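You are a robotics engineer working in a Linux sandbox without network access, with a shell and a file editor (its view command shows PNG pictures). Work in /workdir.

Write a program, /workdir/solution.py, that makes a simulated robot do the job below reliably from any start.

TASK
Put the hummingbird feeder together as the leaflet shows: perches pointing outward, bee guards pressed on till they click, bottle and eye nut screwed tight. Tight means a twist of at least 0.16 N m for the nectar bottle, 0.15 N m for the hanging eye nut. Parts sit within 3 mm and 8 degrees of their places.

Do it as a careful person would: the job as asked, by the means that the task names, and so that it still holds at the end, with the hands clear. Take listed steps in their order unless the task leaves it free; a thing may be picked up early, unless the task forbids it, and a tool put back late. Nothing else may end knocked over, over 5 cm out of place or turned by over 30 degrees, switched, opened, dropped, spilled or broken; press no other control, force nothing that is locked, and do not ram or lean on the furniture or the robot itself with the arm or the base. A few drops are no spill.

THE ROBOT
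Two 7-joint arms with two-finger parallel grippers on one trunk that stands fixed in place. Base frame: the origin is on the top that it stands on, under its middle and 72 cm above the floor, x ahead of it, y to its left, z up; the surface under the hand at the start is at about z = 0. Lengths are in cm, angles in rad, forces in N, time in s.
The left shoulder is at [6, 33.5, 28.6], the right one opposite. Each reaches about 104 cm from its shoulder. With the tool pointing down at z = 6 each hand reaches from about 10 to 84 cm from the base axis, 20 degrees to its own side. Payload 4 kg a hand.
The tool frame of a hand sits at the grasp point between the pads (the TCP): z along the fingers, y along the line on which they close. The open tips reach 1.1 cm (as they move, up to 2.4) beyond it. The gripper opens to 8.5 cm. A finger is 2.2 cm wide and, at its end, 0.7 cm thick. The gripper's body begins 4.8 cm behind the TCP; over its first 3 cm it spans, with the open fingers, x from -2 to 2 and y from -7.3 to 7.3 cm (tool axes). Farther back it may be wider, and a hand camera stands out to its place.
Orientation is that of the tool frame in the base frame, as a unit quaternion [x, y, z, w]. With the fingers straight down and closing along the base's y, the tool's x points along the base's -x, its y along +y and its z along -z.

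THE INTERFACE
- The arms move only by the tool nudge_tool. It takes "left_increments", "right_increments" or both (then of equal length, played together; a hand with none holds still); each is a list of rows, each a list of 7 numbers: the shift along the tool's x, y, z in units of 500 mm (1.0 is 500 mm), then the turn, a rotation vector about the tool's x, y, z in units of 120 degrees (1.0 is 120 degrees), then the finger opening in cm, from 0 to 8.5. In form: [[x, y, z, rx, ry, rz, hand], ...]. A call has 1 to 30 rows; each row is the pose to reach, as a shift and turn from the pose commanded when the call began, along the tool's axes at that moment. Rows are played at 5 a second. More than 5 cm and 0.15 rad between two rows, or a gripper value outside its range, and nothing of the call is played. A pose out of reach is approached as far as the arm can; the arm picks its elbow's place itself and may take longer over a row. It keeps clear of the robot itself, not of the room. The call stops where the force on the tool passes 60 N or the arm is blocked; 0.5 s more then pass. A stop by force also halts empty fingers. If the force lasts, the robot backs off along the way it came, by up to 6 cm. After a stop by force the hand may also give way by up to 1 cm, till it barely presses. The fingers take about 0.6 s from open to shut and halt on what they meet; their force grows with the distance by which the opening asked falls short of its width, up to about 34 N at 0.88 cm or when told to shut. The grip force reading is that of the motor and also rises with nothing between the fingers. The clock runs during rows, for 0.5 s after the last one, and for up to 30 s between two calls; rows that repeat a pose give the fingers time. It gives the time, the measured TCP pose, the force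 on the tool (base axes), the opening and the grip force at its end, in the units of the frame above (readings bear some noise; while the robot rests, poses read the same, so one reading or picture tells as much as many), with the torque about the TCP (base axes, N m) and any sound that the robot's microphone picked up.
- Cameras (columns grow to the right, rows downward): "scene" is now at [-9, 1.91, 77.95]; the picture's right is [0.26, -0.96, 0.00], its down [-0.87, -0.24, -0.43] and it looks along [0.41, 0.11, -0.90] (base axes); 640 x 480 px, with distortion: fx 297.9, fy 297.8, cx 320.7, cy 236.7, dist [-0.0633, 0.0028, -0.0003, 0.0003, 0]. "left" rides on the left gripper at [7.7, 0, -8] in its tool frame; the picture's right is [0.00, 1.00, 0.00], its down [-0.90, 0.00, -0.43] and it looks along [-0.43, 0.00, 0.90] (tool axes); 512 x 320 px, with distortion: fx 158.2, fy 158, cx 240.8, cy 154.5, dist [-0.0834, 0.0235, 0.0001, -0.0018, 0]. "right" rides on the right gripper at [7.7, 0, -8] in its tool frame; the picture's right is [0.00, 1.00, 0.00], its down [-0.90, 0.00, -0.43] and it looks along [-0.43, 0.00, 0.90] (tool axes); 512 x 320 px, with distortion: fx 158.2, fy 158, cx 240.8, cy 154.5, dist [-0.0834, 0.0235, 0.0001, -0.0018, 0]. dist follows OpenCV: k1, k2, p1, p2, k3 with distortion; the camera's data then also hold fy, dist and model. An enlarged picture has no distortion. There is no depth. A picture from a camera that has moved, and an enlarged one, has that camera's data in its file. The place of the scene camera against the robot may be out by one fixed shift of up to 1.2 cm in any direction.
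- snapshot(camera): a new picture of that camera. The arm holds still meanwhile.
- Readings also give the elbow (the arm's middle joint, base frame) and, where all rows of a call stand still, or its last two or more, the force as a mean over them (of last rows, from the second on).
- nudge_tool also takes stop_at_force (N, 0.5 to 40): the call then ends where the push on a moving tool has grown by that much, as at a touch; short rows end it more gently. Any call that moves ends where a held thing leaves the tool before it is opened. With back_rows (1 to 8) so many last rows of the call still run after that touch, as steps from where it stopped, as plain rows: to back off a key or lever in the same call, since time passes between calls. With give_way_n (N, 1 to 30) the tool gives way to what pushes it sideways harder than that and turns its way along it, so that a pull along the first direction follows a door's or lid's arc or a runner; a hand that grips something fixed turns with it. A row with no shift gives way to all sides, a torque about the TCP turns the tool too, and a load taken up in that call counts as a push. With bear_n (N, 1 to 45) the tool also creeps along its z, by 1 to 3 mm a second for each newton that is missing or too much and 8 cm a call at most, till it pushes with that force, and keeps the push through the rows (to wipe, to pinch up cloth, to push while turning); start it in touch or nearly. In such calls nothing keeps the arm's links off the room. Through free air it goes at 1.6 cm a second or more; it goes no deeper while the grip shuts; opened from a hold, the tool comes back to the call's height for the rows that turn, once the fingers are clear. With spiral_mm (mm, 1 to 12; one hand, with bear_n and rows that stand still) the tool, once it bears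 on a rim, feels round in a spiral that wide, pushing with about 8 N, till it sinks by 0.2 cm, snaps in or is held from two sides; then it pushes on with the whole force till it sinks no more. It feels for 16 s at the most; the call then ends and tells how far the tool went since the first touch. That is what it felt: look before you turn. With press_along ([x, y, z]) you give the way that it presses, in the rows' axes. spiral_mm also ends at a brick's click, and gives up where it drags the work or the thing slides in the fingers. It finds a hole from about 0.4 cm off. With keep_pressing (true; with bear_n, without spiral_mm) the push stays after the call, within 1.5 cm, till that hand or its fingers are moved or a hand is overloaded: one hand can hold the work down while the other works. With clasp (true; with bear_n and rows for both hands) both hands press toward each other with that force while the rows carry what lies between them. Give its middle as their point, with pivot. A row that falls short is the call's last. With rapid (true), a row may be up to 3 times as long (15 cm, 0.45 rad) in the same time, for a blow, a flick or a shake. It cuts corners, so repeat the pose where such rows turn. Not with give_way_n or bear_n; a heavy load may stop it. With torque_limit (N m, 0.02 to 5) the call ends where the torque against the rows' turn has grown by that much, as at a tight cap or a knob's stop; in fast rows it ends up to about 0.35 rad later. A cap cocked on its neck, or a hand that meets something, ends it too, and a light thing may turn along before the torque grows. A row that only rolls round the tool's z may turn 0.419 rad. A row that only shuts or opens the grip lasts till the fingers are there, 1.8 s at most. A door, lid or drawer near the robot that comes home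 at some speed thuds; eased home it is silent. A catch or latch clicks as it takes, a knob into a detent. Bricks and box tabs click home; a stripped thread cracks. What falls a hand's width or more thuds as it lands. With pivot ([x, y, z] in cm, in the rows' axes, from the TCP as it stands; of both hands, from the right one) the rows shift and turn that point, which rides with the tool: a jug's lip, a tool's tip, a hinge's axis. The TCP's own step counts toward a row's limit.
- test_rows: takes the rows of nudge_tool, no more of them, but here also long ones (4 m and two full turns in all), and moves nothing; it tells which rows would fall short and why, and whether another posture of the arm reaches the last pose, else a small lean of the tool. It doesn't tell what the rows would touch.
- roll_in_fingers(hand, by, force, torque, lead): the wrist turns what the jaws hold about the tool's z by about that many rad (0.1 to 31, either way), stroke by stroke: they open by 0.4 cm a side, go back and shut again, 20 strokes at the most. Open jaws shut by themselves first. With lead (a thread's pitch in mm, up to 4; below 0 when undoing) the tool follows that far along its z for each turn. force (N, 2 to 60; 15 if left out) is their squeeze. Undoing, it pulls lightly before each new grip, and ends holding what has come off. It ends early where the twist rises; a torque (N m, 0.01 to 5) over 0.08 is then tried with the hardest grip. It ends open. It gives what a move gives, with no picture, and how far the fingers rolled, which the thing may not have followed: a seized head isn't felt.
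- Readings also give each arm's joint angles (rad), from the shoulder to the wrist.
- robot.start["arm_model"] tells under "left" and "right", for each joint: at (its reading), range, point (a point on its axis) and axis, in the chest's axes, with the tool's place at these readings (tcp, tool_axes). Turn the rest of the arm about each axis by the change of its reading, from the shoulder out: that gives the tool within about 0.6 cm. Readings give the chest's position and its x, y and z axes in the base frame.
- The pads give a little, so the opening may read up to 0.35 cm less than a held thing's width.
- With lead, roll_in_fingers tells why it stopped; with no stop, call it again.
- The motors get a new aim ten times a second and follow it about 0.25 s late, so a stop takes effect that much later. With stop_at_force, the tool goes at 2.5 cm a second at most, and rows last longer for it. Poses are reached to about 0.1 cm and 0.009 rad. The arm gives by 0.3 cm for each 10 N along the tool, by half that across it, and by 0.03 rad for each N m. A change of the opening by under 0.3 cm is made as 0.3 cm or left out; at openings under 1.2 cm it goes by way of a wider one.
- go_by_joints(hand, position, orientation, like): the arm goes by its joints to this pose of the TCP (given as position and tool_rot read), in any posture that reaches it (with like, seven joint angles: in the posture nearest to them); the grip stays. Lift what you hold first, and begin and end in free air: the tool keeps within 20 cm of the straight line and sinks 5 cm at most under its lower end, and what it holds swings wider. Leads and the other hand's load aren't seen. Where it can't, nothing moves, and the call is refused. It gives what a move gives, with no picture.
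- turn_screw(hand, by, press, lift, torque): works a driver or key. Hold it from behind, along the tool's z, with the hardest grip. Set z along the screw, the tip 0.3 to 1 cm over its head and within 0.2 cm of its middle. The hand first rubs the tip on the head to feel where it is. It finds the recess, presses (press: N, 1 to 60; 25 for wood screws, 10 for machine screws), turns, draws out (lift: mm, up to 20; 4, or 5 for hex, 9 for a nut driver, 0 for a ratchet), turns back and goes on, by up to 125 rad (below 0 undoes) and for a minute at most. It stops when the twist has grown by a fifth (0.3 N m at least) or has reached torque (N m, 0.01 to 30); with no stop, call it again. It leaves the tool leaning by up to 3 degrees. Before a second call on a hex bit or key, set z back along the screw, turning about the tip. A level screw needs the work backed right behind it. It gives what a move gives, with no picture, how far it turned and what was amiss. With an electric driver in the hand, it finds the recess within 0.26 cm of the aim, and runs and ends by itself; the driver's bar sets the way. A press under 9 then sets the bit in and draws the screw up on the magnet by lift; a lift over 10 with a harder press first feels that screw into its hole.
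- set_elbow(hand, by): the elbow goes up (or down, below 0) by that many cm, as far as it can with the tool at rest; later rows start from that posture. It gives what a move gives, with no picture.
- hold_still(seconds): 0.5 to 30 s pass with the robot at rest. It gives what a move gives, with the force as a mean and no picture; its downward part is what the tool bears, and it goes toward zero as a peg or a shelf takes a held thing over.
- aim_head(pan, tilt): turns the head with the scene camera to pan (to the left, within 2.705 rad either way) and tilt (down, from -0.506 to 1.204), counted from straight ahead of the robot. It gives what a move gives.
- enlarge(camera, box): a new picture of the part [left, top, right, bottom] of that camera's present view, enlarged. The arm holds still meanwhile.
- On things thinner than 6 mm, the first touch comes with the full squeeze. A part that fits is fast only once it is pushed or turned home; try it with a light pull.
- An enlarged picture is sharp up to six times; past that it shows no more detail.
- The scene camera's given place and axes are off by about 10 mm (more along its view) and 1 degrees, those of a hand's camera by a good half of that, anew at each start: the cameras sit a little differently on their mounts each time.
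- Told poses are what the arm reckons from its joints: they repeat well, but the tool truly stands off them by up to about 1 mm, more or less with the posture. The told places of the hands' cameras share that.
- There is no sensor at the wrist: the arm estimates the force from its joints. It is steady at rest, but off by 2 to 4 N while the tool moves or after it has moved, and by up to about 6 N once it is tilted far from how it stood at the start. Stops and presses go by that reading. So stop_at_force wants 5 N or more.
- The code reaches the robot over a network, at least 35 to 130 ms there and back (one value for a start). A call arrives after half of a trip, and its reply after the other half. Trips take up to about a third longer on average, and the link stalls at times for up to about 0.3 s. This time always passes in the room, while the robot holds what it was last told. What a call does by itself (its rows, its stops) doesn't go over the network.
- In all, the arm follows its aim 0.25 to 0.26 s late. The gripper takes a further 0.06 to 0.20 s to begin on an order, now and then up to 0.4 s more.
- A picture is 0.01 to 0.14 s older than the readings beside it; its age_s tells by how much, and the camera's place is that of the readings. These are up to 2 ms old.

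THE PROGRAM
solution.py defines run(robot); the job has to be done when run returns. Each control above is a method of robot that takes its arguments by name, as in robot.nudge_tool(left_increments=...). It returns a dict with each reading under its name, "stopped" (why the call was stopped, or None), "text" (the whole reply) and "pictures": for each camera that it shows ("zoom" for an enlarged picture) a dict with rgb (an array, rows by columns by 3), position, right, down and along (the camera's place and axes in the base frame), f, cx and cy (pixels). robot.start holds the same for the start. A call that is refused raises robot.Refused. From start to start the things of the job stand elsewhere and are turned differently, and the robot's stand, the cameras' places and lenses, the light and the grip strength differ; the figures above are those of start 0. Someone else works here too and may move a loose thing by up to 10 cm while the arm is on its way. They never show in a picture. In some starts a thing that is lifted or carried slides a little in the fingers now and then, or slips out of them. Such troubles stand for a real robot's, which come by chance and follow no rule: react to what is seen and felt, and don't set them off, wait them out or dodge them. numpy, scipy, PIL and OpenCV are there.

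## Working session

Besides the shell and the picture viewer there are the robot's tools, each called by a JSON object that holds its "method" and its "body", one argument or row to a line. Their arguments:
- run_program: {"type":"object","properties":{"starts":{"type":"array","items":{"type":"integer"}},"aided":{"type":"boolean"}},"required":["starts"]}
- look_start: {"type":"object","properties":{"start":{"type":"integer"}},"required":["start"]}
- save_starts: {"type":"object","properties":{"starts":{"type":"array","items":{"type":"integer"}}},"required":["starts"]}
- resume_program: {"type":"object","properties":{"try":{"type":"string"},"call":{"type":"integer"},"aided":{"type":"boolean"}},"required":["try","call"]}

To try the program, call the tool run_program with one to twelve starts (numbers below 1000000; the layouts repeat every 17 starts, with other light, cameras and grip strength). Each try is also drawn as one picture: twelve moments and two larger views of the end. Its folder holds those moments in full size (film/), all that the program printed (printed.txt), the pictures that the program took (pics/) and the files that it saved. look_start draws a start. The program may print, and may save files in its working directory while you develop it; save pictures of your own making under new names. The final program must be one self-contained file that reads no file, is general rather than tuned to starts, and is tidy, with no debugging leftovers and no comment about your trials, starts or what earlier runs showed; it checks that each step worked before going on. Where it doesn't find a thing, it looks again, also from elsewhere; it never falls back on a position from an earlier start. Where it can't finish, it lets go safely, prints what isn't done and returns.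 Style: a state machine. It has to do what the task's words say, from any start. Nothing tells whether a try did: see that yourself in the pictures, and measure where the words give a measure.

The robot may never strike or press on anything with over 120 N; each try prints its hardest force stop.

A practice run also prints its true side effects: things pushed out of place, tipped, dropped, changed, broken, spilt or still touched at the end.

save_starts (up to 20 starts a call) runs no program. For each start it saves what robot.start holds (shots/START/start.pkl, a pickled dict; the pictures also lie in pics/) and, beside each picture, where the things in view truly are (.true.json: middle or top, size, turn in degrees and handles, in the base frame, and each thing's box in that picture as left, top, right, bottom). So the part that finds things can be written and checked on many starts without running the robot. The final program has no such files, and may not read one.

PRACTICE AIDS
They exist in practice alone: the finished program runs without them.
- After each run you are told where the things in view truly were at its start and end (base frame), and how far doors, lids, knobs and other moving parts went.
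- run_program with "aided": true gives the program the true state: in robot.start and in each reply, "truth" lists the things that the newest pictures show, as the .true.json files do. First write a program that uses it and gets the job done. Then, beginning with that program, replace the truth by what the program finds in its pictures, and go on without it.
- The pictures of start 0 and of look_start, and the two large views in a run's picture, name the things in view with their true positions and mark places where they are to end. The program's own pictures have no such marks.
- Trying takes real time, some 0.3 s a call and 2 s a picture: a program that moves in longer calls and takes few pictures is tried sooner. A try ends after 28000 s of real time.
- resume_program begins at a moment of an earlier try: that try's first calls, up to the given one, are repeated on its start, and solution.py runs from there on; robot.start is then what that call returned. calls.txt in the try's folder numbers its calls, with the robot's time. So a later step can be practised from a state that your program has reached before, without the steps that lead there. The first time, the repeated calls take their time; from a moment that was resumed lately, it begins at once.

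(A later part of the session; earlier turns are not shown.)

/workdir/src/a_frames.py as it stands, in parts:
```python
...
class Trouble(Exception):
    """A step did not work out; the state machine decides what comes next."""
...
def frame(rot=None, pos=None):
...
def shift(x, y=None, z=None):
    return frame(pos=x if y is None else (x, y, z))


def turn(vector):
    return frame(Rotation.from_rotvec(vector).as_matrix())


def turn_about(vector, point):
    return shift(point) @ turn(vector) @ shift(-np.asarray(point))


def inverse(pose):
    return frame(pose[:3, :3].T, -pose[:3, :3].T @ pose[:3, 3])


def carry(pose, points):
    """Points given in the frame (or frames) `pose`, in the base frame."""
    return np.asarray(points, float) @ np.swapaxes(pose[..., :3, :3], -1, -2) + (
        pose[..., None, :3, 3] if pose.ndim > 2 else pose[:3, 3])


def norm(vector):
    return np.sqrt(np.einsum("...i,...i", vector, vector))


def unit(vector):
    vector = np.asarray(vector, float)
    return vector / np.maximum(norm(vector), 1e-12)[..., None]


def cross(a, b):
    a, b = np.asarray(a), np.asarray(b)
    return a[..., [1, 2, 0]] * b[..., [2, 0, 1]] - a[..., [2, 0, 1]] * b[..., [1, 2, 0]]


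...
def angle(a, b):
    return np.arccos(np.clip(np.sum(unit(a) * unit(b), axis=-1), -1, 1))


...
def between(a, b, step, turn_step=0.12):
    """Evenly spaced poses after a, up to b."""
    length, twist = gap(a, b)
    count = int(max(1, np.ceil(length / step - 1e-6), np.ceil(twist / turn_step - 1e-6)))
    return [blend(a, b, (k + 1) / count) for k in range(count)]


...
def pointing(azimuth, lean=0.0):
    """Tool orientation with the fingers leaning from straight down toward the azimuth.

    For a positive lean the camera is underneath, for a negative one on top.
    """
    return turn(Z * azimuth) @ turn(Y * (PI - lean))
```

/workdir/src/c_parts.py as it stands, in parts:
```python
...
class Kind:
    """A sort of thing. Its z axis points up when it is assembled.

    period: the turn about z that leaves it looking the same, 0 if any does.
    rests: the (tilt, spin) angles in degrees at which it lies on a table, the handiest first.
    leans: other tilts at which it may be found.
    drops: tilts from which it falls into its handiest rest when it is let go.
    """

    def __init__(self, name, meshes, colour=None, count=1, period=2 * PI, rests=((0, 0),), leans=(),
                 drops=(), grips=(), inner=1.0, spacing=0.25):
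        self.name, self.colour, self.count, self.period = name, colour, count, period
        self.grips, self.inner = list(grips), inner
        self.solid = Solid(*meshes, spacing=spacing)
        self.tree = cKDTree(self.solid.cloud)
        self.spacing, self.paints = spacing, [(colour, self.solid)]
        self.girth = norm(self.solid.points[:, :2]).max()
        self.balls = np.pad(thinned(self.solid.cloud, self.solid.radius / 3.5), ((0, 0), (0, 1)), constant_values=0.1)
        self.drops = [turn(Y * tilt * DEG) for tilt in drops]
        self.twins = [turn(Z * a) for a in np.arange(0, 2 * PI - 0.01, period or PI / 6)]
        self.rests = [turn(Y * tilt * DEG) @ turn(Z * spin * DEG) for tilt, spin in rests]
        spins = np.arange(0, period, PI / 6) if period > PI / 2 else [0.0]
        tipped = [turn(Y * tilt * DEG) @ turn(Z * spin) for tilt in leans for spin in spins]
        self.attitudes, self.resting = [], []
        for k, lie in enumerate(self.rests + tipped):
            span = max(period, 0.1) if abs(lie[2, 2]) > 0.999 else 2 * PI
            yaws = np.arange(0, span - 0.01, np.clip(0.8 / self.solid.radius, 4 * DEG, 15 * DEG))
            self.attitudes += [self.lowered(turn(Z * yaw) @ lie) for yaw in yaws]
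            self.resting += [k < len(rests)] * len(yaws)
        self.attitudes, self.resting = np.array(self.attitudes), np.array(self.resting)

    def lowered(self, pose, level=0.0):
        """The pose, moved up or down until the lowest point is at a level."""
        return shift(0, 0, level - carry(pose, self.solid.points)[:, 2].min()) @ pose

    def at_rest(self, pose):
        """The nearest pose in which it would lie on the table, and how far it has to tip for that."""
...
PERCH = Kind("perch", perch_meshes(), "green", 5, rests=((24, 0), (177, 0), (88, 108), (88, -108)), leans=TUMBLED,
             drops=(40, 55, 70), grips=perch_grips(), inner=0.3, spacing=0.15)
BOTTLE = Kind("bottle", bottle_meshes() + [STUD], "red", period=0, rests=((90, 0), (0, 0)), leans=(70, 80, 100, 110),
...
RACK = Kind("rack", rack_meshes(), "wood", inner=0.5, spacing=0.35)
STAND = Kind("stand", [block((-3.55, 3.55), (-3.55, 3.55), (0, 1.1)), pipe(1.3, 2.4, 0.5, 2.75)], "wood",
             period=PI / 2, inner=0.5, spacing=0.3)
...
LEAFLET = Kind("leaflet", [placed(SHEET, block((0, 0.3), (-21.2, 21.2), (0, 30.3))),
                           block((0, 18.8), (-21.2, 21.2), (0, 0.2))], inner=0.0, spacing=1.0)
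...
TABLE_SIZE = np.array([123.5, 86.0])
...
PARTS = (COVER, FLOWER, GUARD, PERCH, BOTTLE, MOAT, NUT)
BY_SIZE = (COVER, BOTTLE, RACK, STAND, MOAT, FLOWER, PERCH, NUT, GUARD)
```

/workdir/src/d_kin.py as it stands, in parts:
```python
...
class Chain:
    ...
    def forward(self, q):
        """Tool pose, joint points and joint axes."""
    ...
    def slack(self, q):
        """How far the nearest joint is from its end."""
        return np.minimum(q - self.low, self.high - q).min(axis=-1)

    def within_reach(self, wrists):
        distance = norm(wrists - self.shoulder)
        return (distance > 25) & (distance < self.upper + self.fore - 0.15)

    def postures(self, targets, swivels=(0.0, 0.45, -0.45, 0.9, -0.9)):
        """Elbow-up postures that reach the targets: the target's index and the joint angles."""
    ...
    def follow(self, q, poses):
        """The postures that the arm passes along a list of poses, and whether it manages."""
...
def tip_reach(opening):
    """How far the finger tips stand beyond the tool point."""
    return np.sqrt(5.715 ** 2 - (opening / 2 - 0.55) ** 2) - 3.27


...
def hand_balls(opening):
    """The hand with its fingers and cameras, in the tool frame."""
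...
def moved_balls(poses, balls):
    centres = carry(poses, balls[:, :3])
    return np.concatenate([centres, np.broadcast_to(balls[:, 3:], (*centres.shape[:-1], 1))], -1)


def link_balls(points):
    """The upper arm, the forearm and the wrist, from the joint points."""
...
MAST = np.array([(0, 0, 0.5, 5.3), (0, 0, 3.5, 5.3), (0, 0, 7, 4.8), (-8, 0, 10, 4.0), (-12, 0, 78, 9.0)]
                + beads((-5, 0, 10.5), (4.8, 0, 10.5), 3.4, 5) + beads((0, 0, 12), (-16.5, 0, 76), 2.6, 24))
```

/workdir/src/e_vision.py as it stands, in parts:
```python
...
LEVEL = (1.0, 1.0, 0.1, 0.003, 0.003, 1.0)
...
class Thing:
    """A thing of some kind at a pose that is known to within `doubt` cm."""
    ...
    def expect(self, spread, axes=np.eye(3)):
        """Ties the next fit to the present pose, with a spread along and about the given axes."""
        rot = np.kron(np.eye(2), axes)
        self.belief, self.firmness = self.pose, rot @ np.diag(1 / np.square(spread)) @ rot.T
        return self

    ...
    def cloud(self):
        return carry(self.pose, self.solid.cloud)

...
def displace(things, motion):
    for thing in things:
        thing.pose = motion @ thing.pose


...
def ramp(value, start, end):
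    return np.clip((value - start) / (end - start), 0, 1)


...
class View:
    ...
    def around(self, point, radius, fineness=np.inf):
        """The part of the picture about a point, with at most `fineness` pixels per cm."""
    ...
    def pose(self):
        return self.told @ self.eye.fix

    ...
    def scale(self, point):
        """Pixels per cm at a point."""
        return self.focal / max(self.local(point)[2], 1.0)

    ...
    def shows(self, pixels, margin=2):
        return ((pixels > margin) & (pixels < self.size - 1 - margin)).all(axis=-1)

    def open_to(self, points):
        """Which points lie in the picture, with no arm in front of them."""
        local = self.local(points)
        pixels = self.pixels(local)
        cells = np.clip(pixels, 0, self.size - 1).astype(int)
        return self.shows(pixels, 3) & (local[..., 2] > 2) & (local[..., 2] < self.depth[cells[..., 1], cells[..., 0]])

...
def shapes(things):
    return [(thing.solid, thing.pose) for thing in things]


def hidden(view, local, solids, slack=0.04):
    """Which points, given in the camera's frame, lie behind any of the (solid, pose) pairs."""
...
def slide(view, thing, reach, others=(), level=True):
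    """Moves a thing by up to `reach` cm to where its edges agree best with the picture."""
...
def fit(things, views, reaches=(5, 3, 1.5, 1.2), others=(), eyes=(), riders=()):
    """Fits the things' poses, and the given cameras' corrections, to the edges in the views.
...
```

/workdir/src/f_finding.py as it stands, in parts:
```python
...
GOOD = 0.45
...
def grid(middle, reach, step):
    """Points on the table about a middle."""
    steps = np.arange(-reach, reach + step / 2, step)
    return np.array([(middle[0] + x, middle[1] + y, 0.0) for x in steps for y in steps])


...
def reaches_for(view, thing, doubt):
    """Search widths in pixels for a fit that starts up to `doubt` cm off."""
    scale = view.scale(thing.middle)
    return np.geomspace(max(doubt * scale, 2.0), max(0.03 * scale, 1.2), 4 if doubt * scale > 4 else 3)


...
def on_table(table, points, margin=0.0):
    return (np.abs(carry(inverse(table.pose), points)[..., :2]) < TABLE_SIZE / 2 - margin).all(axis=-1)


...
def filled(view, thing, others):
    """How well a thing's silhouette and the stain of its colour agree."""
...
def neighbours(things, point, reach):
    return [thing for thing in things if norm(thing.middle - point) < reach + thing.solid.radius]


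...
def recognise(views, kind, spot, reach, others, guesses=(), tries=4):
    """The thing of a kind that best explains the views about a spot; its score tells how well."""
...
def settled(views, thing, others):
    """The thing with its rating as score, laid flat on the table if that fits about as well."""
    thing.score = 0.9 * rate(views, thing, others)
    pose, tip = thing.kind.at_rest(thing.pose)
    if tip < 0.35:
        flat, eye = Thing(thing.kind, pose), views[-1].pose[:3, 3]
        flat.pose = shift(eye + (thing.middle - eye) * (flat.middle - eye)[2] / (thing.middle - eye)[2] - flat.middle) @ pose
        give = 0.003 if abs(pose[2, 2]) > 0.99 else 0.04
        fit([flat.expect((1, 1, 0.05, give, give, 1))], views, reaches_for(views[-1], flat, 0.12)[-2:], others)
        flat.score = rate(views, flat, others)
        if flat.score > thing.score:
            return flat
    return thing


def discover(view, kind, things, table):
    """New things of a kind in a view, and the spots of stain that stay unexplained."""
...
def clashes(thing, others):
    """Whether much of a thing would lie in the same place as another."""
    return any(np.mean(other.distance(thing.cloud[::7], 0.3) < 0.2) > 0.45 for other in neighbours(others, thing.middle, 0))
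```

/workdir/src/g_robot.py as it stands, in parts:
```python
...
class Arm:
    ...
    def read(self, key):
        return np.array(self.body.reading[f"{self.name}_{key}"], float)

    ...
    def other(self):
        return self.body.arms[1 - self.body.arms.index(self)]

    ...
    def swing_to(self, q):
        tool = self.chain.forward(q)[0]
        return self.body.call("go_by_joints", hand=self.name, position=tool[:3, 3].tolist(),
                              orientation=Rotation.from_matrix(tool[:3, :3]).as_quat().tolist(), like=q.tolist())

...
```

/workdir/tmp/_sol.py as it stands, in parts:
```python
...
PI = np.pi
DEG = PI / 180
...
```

```bash
cd /workdir; python - <<'E'
def sub(f,a,b,n=1):
    s=open(f).read(); assert s.count(a)>=1,(f,a); open(f,'w').write(s.replace(a,b,n))
sub('src/c_parts.py','''    drops: tilts from which it falls into its handiest rest when it is let go.
''','''    drops: how far it may be tipped from its handiest rest and still fall back when it is let go.
''')
sub('src/c_parts.py','''        self.drops = [turn(Y * tilt * DEG) for tilt in drops]
''','')
sub('src/c_parts.py','''        spins = np.arange''','''        self.drops = [[turn(turn(Z * a)[:3, 1] * tip * DEG) @ self.rests[0] for a in np.arange(16) * PI / 8] for tip in drops]
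        spins = np.arange''')
sub('src/c_parts.py','drops=(40, 55, 70)','drops=(15, 28, 45)')
sub('src/f_finding.py','flat.expect((1, 1, 0.05, give, give, 1))','flat.expect((1, 1, 0.08, give, give, 1))')
E
cat > src/h_world.py <<'E'


# ---------------------------------------------------------------- what is known about the table

CEILING = 105.0
FURNITURE = (LEAFLET, RACK, STAND)


def ball_room(balls, obstacles, limit):
    """For each ball its clearance from a set of balls, up to a limit."""
    centres, radii = balls[:, :3], balls[:, 3]
    outside = norm(np.clip(obstacles[:, :3], centres.min(axis=0), centres.max(axis=0)) - obstacles[:, :3])
    near = obstacles[outside < obstacles[:, 3] + radii.max() + limit]
    return (cdist(centres, near[:, :3]) - near[:, 3]).min(axis=1, initial=np.inf) - radii


def lies_over(upper, lower):
    """How many points of one thing lie straight above points of another."""
    above, below = upper.cloud, lower.cloud
    distance, nearest = cKDTree(below[:, :2]).query(above[:, :2], distance_upper_bound=0.6 * lower.kind.spacing)
    hit = np.isfinite(distance)
    return np.sum(above[hit, 2] > below[nearest[hit], 2] + 0.1) * upper.kind.spacing ** 2


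class World:
    """The table, the feeder as far as it is built, and the other things."""

    def __init__(self):
        self.table, self.feeder, self.things = None, [], []
        self.hints, self.cells, self.visits = [], np.zeros((0, 3)), np.zeros(0)

    @property
    def basin(self):
        return self.feeder[0]

    @property
    def loose(self):
        return [thing for thing in self.things if thing.kind in PARTS]

    def all_but(self, *things):
        return [thing for thing in (*self.feeder, *self.things) if thing not in things]

    def of(self, kind):
        return [thing for thing in self.things if thing.kind is kind]

    def set_table(self, table, leaflet):
        """Takes the table with its y axis toward the wall, which is behind the leaflet."""
        if table.pose[:3, 1] @ leaflet.pose[:3, 0] < 0:
            table.pose = table.pose @ turn(Z * PI)
        self.table = table
        self.things = [leaflet] + [thing for thing in self.things if thing.kind is not LEAFLET]

    def clearance(self, balls, obstacles, skip=(), limit=0.5):
        """The least clearance of each set of balls from the room, the things and some other balls."""
        flat = balls.reshape(-1, 4)
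        centres, radii = flat[:, :3], flat[:, 3]
        room = np.minimum(centres[:, 2] - 0.1, CEILING - centres[:, 2])
        if self.table:
            local = carry(inverse(self.table.pose), centres)
            beyond = (np.abs(local[:, :2]) - TABLE_SIZE / 2).max(axis=1)
            room = np.minimum(room, np.maximum(20 - beyond, centres[:, 2] - 33))
            room = np.minimum(room, TABLE_SIZE[1] / 2 + 2 - local[:, 1])
        room = np.minimum(room - radii, ball_room(flat, obstacles, limit))
        low, high = centres.min(axis=0), centres.max(axis=0)
        for thing in self.all_but(*skip):
            reach = radii + thing.doubt + limit
            if norm(np.clip(thing.middle, low, high) - thing.middle) < thing.solid.radius + reach.max():
                room = np.minimum(room, thing.distance(centres, reach) - radii - thing.doubt)
        return np.minimum(room.reshape(balls.shape[:-1]).min(axis=-1), limit)

    def riders(self, part):
        """The loose things that would be lifted with a part."""
        return [thing for thing in neighbours(self.loose, part.middle, part.solid.radius)
                if thing is not part and lies_over(thing, part) > max(0.4, lies_over(part, thing))]

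    def in_sight(self, view, points, besides=None):
        """Which points a view shows."""
        points = np.atleast_2d(points)
        solids = [*shapes(self.all_but(besides)), *view.screens]
        return view.open_to(points) & ~hidden(view, view.local(points), solids)

    def track(self, view, thing, reach=0.5):
        """Refits a thing close to its known pose; tells whether it is still there."""
        others = neighbours(self.all_but(thing), thing.middle, thing.solid.radius + 8)
        near = view.around(thing.middle, thing.solid.radius + reach + 1, 60 / thing.solid.radius + 10)
        trial = Thing(thing.kind, thing.pose)
        slide(near, trial, reach, others)
        fit([trial.expect(SNUG)], [near], reaches_for(near, trial, 0.12), others)
        trial = settled([near], trial, others)
        if trial.score > 0.8 * GOOD:
            thing.pose, thing.score, thing.doubt = trial.pose, trial.score, doubt_in(view, thing)
        return trial.score > 0.8 * GOOD

    def observe(self, view, kinds=BY_SIZE):
        """Brings what is known about the things up to date with a view."""
        stale = []
        for thing in list(self.things):
            if thing.kind in kinds and self.in_sight(view, thing.cloud[::len(thing.solid.cloud) // 30], thing).mean() > 0.6:
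                if thing.doubt > 0.3 or filled(view, thing, self.all_but(thing)) < 0.5:
                    stale.append(thing)
        self.things = [thing for thing in self.things if thing not in stale]
        self.hints = [(kind, spot) for kind, spot in self.hints if kind not in kinds or not self.in_sight(view, spot)[0]]
        for kind in kinds:
            for old in [thing for thing in stale if thing.kind is kind]:
                new = recognise([view], kind, old.middle, old.doubt + 0.4, self.all_but(), [old.pose] * (old.solid.radius > 4), 3)
                if new and new.score > GOOD and not clashes(new, self.all_but()):
                    old.pose, old.score, old.doubt = new.pose, new.score, doubt_in(view, new)
                    self.things.append(old)
                elif kind in FURNITURE:
                    self.things.append(old)
            if sum(thing.kind is kind for thing in self.feeder) < kind.count:
                found, odd = discover(view, kind, self.all_but(), self.table)
                self.hints += [(kind, spot) for spot in odd]
                self.admit(view, kind, found)

    def admit(self, view, kind, found):
        """Adds new things of a kind, and forgets the least certain ones if there are too many."""
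        for thing in found:
            thing.doubt = doubt_in(view, thing)
        known = sorted(found + self.of(kind), key=lambda thing: (thing.doubt, -thing.score))
        room = kind.count - sum(thing.kind is kind for thing in self.feeder)
        self.things = [thing for thing in self.things if thing.kind is not kind] + known[:room]
        self.hints += [(kind, thing.middle) for thing in known[room:]]

    def track_feeder(self, view, others=(), reach=0.6):
        """Refits the feeder as a whole; tells whether it is still there."""
        others = [*neighbours(self.things, self.basin.middle, 20), *others]
        trial = [Thing(thing.kind, thing.pose) for thing in self.feeder]
        guide = trial[len(trial) > 1]
        probe = Thing(guide.kind, guide.pose)
        slide(view, probe, reach, [*others, *(thing for thing in trial if thing is not guide)])
        displace(trial, probe.pose @ inverse(guide.pose))
        fit([trial[0].expect(LEVEL)], [view], reaches_for(view, trial[0], 0.15), others, riders=trial[1:])
        if guide.score < 0.8 * GOOD:
            return False
        for thing, fitted in zip(self.feeder, trial):
            thing.pose, thing.score = fitted.pose, fitted.score
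        return True


def doubt_in(view, thing):
    """How far off a pose may be that was found in a view."""
    return 0.9 if not view.screens else 0.5 if view.scale(thing.middle) < 14 else 0.15
E
cat > src/i_plan.py <<'E'


# ---------------------------------------------------------------- planning

BACK, LIFT, MARGIN = 5.0, 6.0, 2.0
GAPS = (0.3, 0.55, 0.9)


class Grasps:
    """All the ways to hold a part of some kind, as tool poses in the part's frame."""

    def __init__(self, kind):
        sides, depths = (values.ravel() for values in np.meshgrid(
            np.arange(-0.9, 1.0, 0.3), (-0.1, 0.15, 0.3, 0.45, 0.6, 0.8, 1.1, 1.5, 2.0)))
        part, records = Thing(kind, np.eye(4)), []
        for grip, roll in itertools.product(kind.grips, np.arange(36) * 10 * DEG):
            across = unit(cross(grip.axis, Z if abs(grip.axis[2]) < 0.99 else X))
            centre = frame(np.column_stack([across, grip.axis, cross(across, grip.axis)]), grip.places.mean(axis=0))
            centre, tip = centre @ turn(Y * roll), tip_reach(grip.width)
            tools = centre @ np.array([shift(side, 0, depth - tip) for side, depth in zip(sides, depths)])
            places = carry(inverse(centre), grip.places)
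            inside = np.minimum(1.1 - np.abs(places[:, 0] - sides[:, None]), depths[:, None] - places[:, 2])
            quality = (0.8 * ramp(inside, -0.1, 0.25) + 0.2 * ramp(inside, 0.25, 0.9)).mean(axis=1)
            balls = moved_balls(tools, hand_balls(round(grip.width + 2 * GAPS[0], 1))).reshape(-1, 4)
            room = (part.distance(balls[:, :3], balls[:, 3] + 0.2) - balls[:, 3]).reshape(len(tools), -1).min(axis=1)
            family = len(records)
            records += [(tools[k], quality[k], grip.width, grip.exact, family)
                        for k in np.flatnonzero((room > 0.1) & (quality > 0.3))]
        self.tools, self.quality, self.widths, self.exact, self.families = map(np.array, zip(*records))
        marks = np.array([[(x, y * (width / 2 + 1.05), tip_reach(width)) for x in (-1.1, 1.1) for y in (-1, 1)]
                          + [(0, 0, -11.6), (-4, 0, -10.8), (8.4, 0, -9.6)] for width in self.widths])
        self.marks = np.float32(marks @ np.swapaxes(self.tools[:, :3, :3], 1, 2) + self.tools[:, None, :3, 3])

    def screen(self, chain, poses, floor, index):
        """For part poses and grasps: whether the arm may reach with the hand above a floor, and the tool's lean."""
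        tools = self.tools[index]
        heights = np.float32(poses[:, 2, :3]) @ self.marks[index].reshape(-1, 3).T
        heights = (heights.reshape(len(poses), len(index), 7) - np.float32([0, 0, 0, 0, 4.6, 2.2, 2.5])).min(axis=2)
        reached = chain.within_reach(carry(poses, tools[:, :3, 3] - chain.hand * tools[:, :3, 2]))
        lean = np.arccos(np.clip(-poses[:, 2, :3] @ tools[:, :3, 2].T, -1, 1))
        return reached & (heights + poses[:, 2, 3:] > floor + 0.16), lean


grasps_of = functools.lru_cache(None)(Grasps)


class Goal:
    """Poses, any of which would do for a part; with `step`, they are seats on the feeder."""

    def __init__(self, poses, step=None):
        self.poses, self.step = np.array(poses), step
        self.floor = self.poses[0, 2, 3] if step else 0.0
        self.lean = step.lean if step else PI / 2

    def way_up(self, tool, kind):
        """The corners of the way from the tool's pose at the goal to where it hovers before."""
        if not self.step:
            return [shift(Z * LIFT) @ tool]
        above = shift(Z * (self.step.entry + 3)) @ tool
        return [above, shift(-unit(tool[:3, 0] * (1, 1, 0)) * min(kind.girth + 1, 8)) @ above]


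class Visit:
    """A call of the hand at a tool pose, with its postures backed off empty and raised with the part."""

    def __init__(self, tool, opening, backed, raised):
        self.tool, self.opening, self.backed, self.raised = tool, opening, backed, raised


class Plan:
    """How an arm takes a part to a goal. The part is expected to turn by `twist` as the fingers shut."""

    def __init__(self, arm, grasp, width, twist, goal, pick, place):
        self.arm, self.grasp, self.width, self.twist = arm, grasp, width, twist
        self.goal, self.pick, self.place = goal, pick, place
        self.end = place.tool @ inverse(grasp)


def twisted(part, twist):
    return turn_about(Z * twist, part.middle) @ part.pose


def effort(chain, q, reference):
    """The cost of postures: the way there, and how awkward they are."""
    way = np.abs(q - reference)
    return (way.max(axis=-1) + way.mean(axis=-1) + np.abs(q[..., 2]) + 0.3 * np.abs(q[..., 4])
            + 4 * np.maximum(0.35 - chain.slack(q), 0))


class Pilot:
    """Plans the arms' motions among the things, and moves them through free air."""

    def __init__(self, body, world):
        self.body, self.world, self.random = body, world, np.random.default_rng(0)

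    def room(self, arm, q, opening, load=(), skip=(), limit=0.5, other=PARK):
        """The clearance of an arm's postures; `load` holds balls in the tool frame."""
        tools, points, _ = arm.chain.forward(q)
        hand = moved_balls(tools, np.vstack([hand_balls(round(opening, 1)), *load]))
        links, mate = link_balls(points), arm.other.balls(other)
        upper = links[:, :6]
        folded = norm(hand[:, :, None, :3] - upper[:, None, :, :3]) - hand[:, :, None, 3] - upper[:, None, :, 3]
        return np.min([self.world.clearance(np.hstack([hand, links[:, 6:]]), np.vstack([self.body.trunk, mate]), skip, limit),
                       self.world.clearance(upper, np.vstack([MAST, arm.other.column, mate]), skip, limit),
                       folded.min(axis=(1, 2))], axis=0)

    def raised(self, arm, q):
        """Some postures above a given one."""
        tool, result = arm.chain.forward(q)[0], []
        for height in (7, 16, 30):
            path, able = arm.chain.follow(q, between(tool, shift(Z * height) @ tool, 3.5))
            result.append(path[-1] if able else q - np.eye(7)[1] * height / 70)
        return result

    def routes(self, arm, goal):
        """Lists of postures that lead to a goal by straight and free joint moves, the shortest first."""
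        load = [moved_balls(arm.hold, arm.load.kind.balls)] if arm.load else []
        ends = np.array([arm.q, goal])

        def room(q):
            return self.room(arm, q, arm.width, load, limit=MARGIN + 0.1, other=arm.other.q)

        tight, tips = room(ends), arm.chain.forward(ends)[0][:, :3, 3]
        starts, goals = [ends[0], *self.raised(arm, ends[0])], [ends[1], *self.raised(arm, ends[1])]
        middle = (starts[-1] + goals[-1]) / 2
        detours = [np.r_[middle[0], PARK[1:6], middle[6]], *(middle + self.random.normal(0, 0.35, (12, 7)))]
        nodes = [*starts, *goals, *(q for q in detours if arm.chain.slack(q) > 0.1)]

        @functools.lru_cache(None)
        def free(a, b):
            q = np.linspace(nodes[a], nodes[b], int(np.abs(nodes[b] - nodes[a]).max() / 0.025) + 2)
            away = cdist(arm.chain.forward(q)[0][:, :3, 3], tips)
            need = np.minimum((tight - 0.25 + 0.2 * away).min(axis=1), MARGIN)
            return all((room(q[part]) >= need[part]).all() for part in (np.s_[::6], np.s_[:]))

        chains = [list(dict.fromkeys([0, a, *via, b, 4])) for a in range(4) for b in range(5, 8)
                  for via in [[], *([k] for k in range(8, len(nodes)))]] + [[0, 4]] + [[0, a, 4] for a in range(1, 4)]
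        chains.sort(key=lambda chain: sum(0.3 + np.abs(nodes[b] - nodes[a]).max() for a, b in zip(chain, chain[1:])))
        return ([nodes[k] for k in chain] for chain in chains if all(map(free, chain, chain[1:])))

    def pieces(self, arm, a, b):
        """Splits a joint move until the tool keeps near the straight line of each piece."""
        tips = arm.chain.forward(np.linspace(a, b, 9))[0][:, :3, 3]
        if norm(tips - np.linspace(tips[0], tips[-1], 9)).max() < 13 and tips[:, 2].min() > tips[[0, -1], 2].min() - 3:
            return [b]
        return self.pieces(arm, a, (a + b) / 2) + self.pieces(arm, (a + b) / 2, b)

    def travel(self, arm, goal):
        """Takes an arm to a posture; tells whether there was a way."""
        for _ in range(3):
            route = next(self.routes(arm, goal), None)
            if route is None:
                return False
            for q in [q for a, b in zip(route, route[1:]) for q in self.pieces(arm, a, b)]:
                try:
                    stopped = np.abs(arm.q - q).max() > 0.005 and arm.swing_to(q)["stopped"]
                except Trouble:
                    break
                if stopped:
                    raise Trouble(f"the {arm.name} arm was stopped: {stopped}")
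                if np.abs(arm.q - q).max() > 0.15:
                    break
            else:
                return True
        return False

    def park(self, arm):
        if not arm.parked and not self.travel(arm, np.r_[PARK[:6], arm.q[6]]):
            raise Trouble(f"the {arm.name} arm finds no way back")

    def go(self, arm, goal):
        self.park(arm.other)
        if not self.travel(arm, goal):
            raise Trouble(f"the {arm.name} arm finds no way to its goal")

    def face(self, arm, point, earlier=(), besides=()):
        """Takes a hand's camera to a good view of a point, unlike the earlier camera poses."""
        self.park(arm.other)
        sight = np.array([-np.sin(12 * DEG), 0, np.cos(12 * DEG)])
        choices = list(itertools.product((24, 31, 40, 52), np.arange(12) * PI / 6, np.array([-62, -48, -35, -12, 10, 30]) * DEG))
        tools = np.array([shift(point) @ pointing(azimuth, lean) @ shift(-distance * sight - arm.mount[:3, 3])
                          for distance, azimuth, lean in choices])
        distance, _, lean = np.transpose(choices)
        cameras = tools @ arm.mount
        cost = (distance - 24) / 8 + np.abs(np.abs(lean + 12 * DEG) - 23 * DEG) * 2
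        for camera in earlier:
            cost += 2 * np.exp(-(angle(cameras[:, :3, 0], camera[:3, 0]) / 1.2) ** 2)
            cost += 2 * np.exp(-(angle(cameras[:, :3, 3] - point, camera[:3, 3] - point) / 0.4) ** 2)
        line = point + unit(cameras[:, None, :3, 3] - point) * np.r_[2.5:10:1.0, 10:24:2.0][:, None]
        blocked = self.world.clearance(np.pad(line, ((0, 0), (0, 0), (0, 1)), constant_values=0.5), self.body.trunk, besides) < 0
        index, q = arm.chain.postures(tools, (0.0, 0.6, -0.6))
        order = np.argsort((cost + 5 * blocked)[index] + 0.6 * effort(arm.chain, q, arm.q))
        free = (k for batch in np.array_split(order, len(order) // 20 + 1) if len(batch)
                for k in batch[self.room(arm, q[batch], arm.width, limit=3) > 2.5])
        if not any(self.travel(arm, q[k]) for k in itertools.islice(free, 6)):
            raise Trouble(f"the {arm.name} camera gets no view of {point.round()}")

    def widest_gaps(self, tools, widths, skip):
        """For each tool pose the widest free gap between pad and part, or 0 if there is none."""
        gaps, index = np.zeros(len(tools)), np.arange(len(tools))
        for gap in GAPS:
            if len(index):
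                balls = np.array([moved_balls(tools[k], hand_balls(round(widths[k] + 2 * gap, 1))) for k in index])
                index = index[self.world.clearance(balls, self.body.trunk, skip, 0.1) > 0]
                gaps[index] = gap
        return gaps

    def visit(self, arm, tool, width, gap, load, way_up, skip, reference):
        """The best visit to a tool pose, if there is any."""
        chain, opening = arm.chain, max(width + 2 * gap, 1.3)
        q = chain.postures([tool])[1]
        if not len(q):
            return None
        backed, able = chain.follow(q, between(tool, tool @ shift(0, 0, -BACK), 1.25))
        raised, fit_to = chain.follow(q, [pose for a, b in zip([tool, *way_up], way_up) for pose in between(a, b, 1.25)])
        for k in np.argsort(effort(chain, q, reference)):
            if (able[k] and fit_to[k] and self.room(arm, np.vstack([q[k], backed[:, k]]), opening, skip=skip).min() > -0.05
                    and self.room(arm, raised[:, k], width, skip=skip).min() > -0.05
                    and self.room(arm, raised[-3:, k], width, [load], skip).min() > 0):
                return Visit(tool, opening, backed[-1, k], raised[-1, k])
        return None

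    def transfer(self, arm, part, goal, skip=(), twist=0.0):
        """A plan for an arm to take a part to a goal with one grasp, if there is any."""
        grasps, start, skip = grasps_of(part.kind), twisted(part, twist), (part, *skip)
        index = np.flatnonzero(grasps.exact | (goal.step is None))
        able, pick_lean = grasps.screen(arm.chain, start[None], max(part.cloud[:, 2].min(), -0.05), index)
        index, pick_lean = index[able[0]], pick_lean[able]
        able, lean = grasps.screen(arm.chain, goal.poses, goal.floor, index)
        worth = np.where(able & (lean < goal.lean), -0.6 * lean ** 2 - np.linspace(0, 0.02, len(lean))[:, None], -np.inf)
        picks = start @ grasps.tools[index]
        score = (grasps.quality[index] + 0.1 * grasps.exact[index] - 0.4 * pick_lean ** 2 + worth.max(axis=0)
                 - 0.02 * angle(picks[:, :3, 0], arm.pose[:3, 0]) + self.random.uniform(0, 0.02, len(index)))
        order = np.argsort(-score)[:min(np.isfinite(score).sum(), 3000)]
        failed, widths = set(), grasps.widths[index]
        for batch in np.array_split(order, len(order) // 150 + 1):
            batch = batch[~np.isin(grasps.families[index[batch]], list(failed))]
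            gaps = self.widest_gaps(picks[batch], widths[batch], skip) * (1 if twist == 0 else 1.0)
            for k, gap in sorted(zip(batch, gaps), key=lambda pair: -score[pair[0]] - 0.3 * pair[1]):
                family, grasp = grasps.families[index[k]], grasps.tools[index[k]]
                if family in failed or gap < GAPS[-1 if twist else 0] or len(failed) > 25:
                    continue
                places = goal.poses[np.isfinite(worth[:, k])] @ grasp
                turning = angle(places[:, :3, 0], picks[k, :3, 0])
                places = places[np.argsort(0.03 * turning - worth[np.isfinite(worth[:, k]), k])[:25]]
                place_gaps = self.widest_gaps(places, np.full(len(places), widths[k]), skip)
                if not place_gaps.any():
                    continue
                failed.add(family)
                load = moved_balls(inverse(grasp), part.kind.balls)
                pick = self.visit(arm, picks[k], widths[k], gap, load, [shift(Z * LIFT) @ picks[k]], skip, arm.q)
                for j in np.flatnonzero(place_gaps)[:5 * bool(pick)]:
                    place = self.visit(arm, places[j], widths[k], place_gaps[j], load, goal.way_up(places[j], part.kind),
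                                       skip, pick.raised)
                    if place:
                        return Plan(arm, grasp, widths[k], twist, goal, pick, place)
        return None

    def in_the_way(self, plan, part):
        """The loose things that a plan would touch."""
        balls = np.vstack([moved_balls(visit.tool @ shift(0, 0, -back), hand_balls(round(visit.opening, 1)))
                           for visit in (plan.pick, plan.place) for back in (0, BACK)]
                          + [moved_balls(plan.end, part.kind.balls)])
        return [thing for thing in self.world.loose if thing is not part
                and (thing.distance(balls[:, :3], balls[:, 3] + 1) - balls[:, 3]).min() < thing.doubt]

    def clear_spots(self, arm, part, count=2):
        """Places on the table with room all round, where this arm and, if possible, the other one can work."""
        spots = grid((35, 0), 66, 3)
        spots = spots[on_table(self.world.table, spots, 10) & (norm(spots - self.world.basin.middle) > 19 + part.solid.radius)]
        balls = np.column_stack([spots[:, :2], np.full(len(spots), 13.0), np.zeros(len(spots))])
        room = np.min([ball_room(balls, self.body.trunk, 20) - 5]
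                      + [thing.distance(spots, 20.0) - 6 * (thing.kind is LEAFLET) for thing in self.world.all_but(part)]
                      + [norm(spots - spot) + 1 for _, spot in self.world.hints], axis=0) - part.solid.radius
        strain = [np.maximum(np.abs(norm(spots[:, :2] - one.chain.shoulder[:2]) - 50) - 10, 0) for one in (arm, arm.other)]
        cost = (0.3 * strain[0] + 0.1 * strain[1] + 0.03 * norm(spots - self.world.basin.middle)
                + 0.5 * np.maximum(10 - room, 0) + 50 * (room < 2.5) + self.random.uniform(0, 0.5, len(spots)))
        chosen = []
        for _ in range(count):
            chosen.append(spots[cost.argmin()])
            cost[norm(spots - chosen[-1]) < 9] = np.inf
        return chosen

    def set_aside(self, arm, part, skip=()):
        """A plan that lays a part in a clear spot, in its handiest rest if that can be done."""
        kind, spots = part.kind, self.clear_spots(arm, part)
        as_it_lies = [kind.at_rest(part.pose)[0]]
        for lies, twists in [([kind.rests[0] @ twin for twin in kind.twins[:1 if kind.rests[0][2, 2] > 0.99 else None]], [0]),
                             *((ring, [0]) for ring in kind.drops),
                             (as_it_lies, [0, 0.25, -0.25, 0.5, -0.5] if kind is PERCH else [0])]:
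            lies = [kind.lowered(shift(-carry(lie, kind.solid.middle)) @ lie) for lie in lies]
            goal = Goal([shift(spot) @ turn(Z * yaw) @ lie for spot in spots for yaw in np.arange(8) * PI / 4 for lie in lies])
            for twist in twists:
                plan = self.transfer(arm, part, goal, skip, twist)
                if plan:
                    return plan
        return None
E
python - <<'E'
def sub(f,a,b,n=1):
    s=open(f).read(); assert s.count(a)>=1,(f,a); open(f,'w').write(s.replace(a,b,n))
sub('/workdir/src/i_plan.py',' * (1 if twist == 0 else 1.0)','')
sub('/workdir/src/e_vision.py','LEVEL = ','SNUG = (0.3, 0.3, 0.15, 0.1, 0.1, 0.2)\nLEVEL = ')
E
```

```text
(no output)
```

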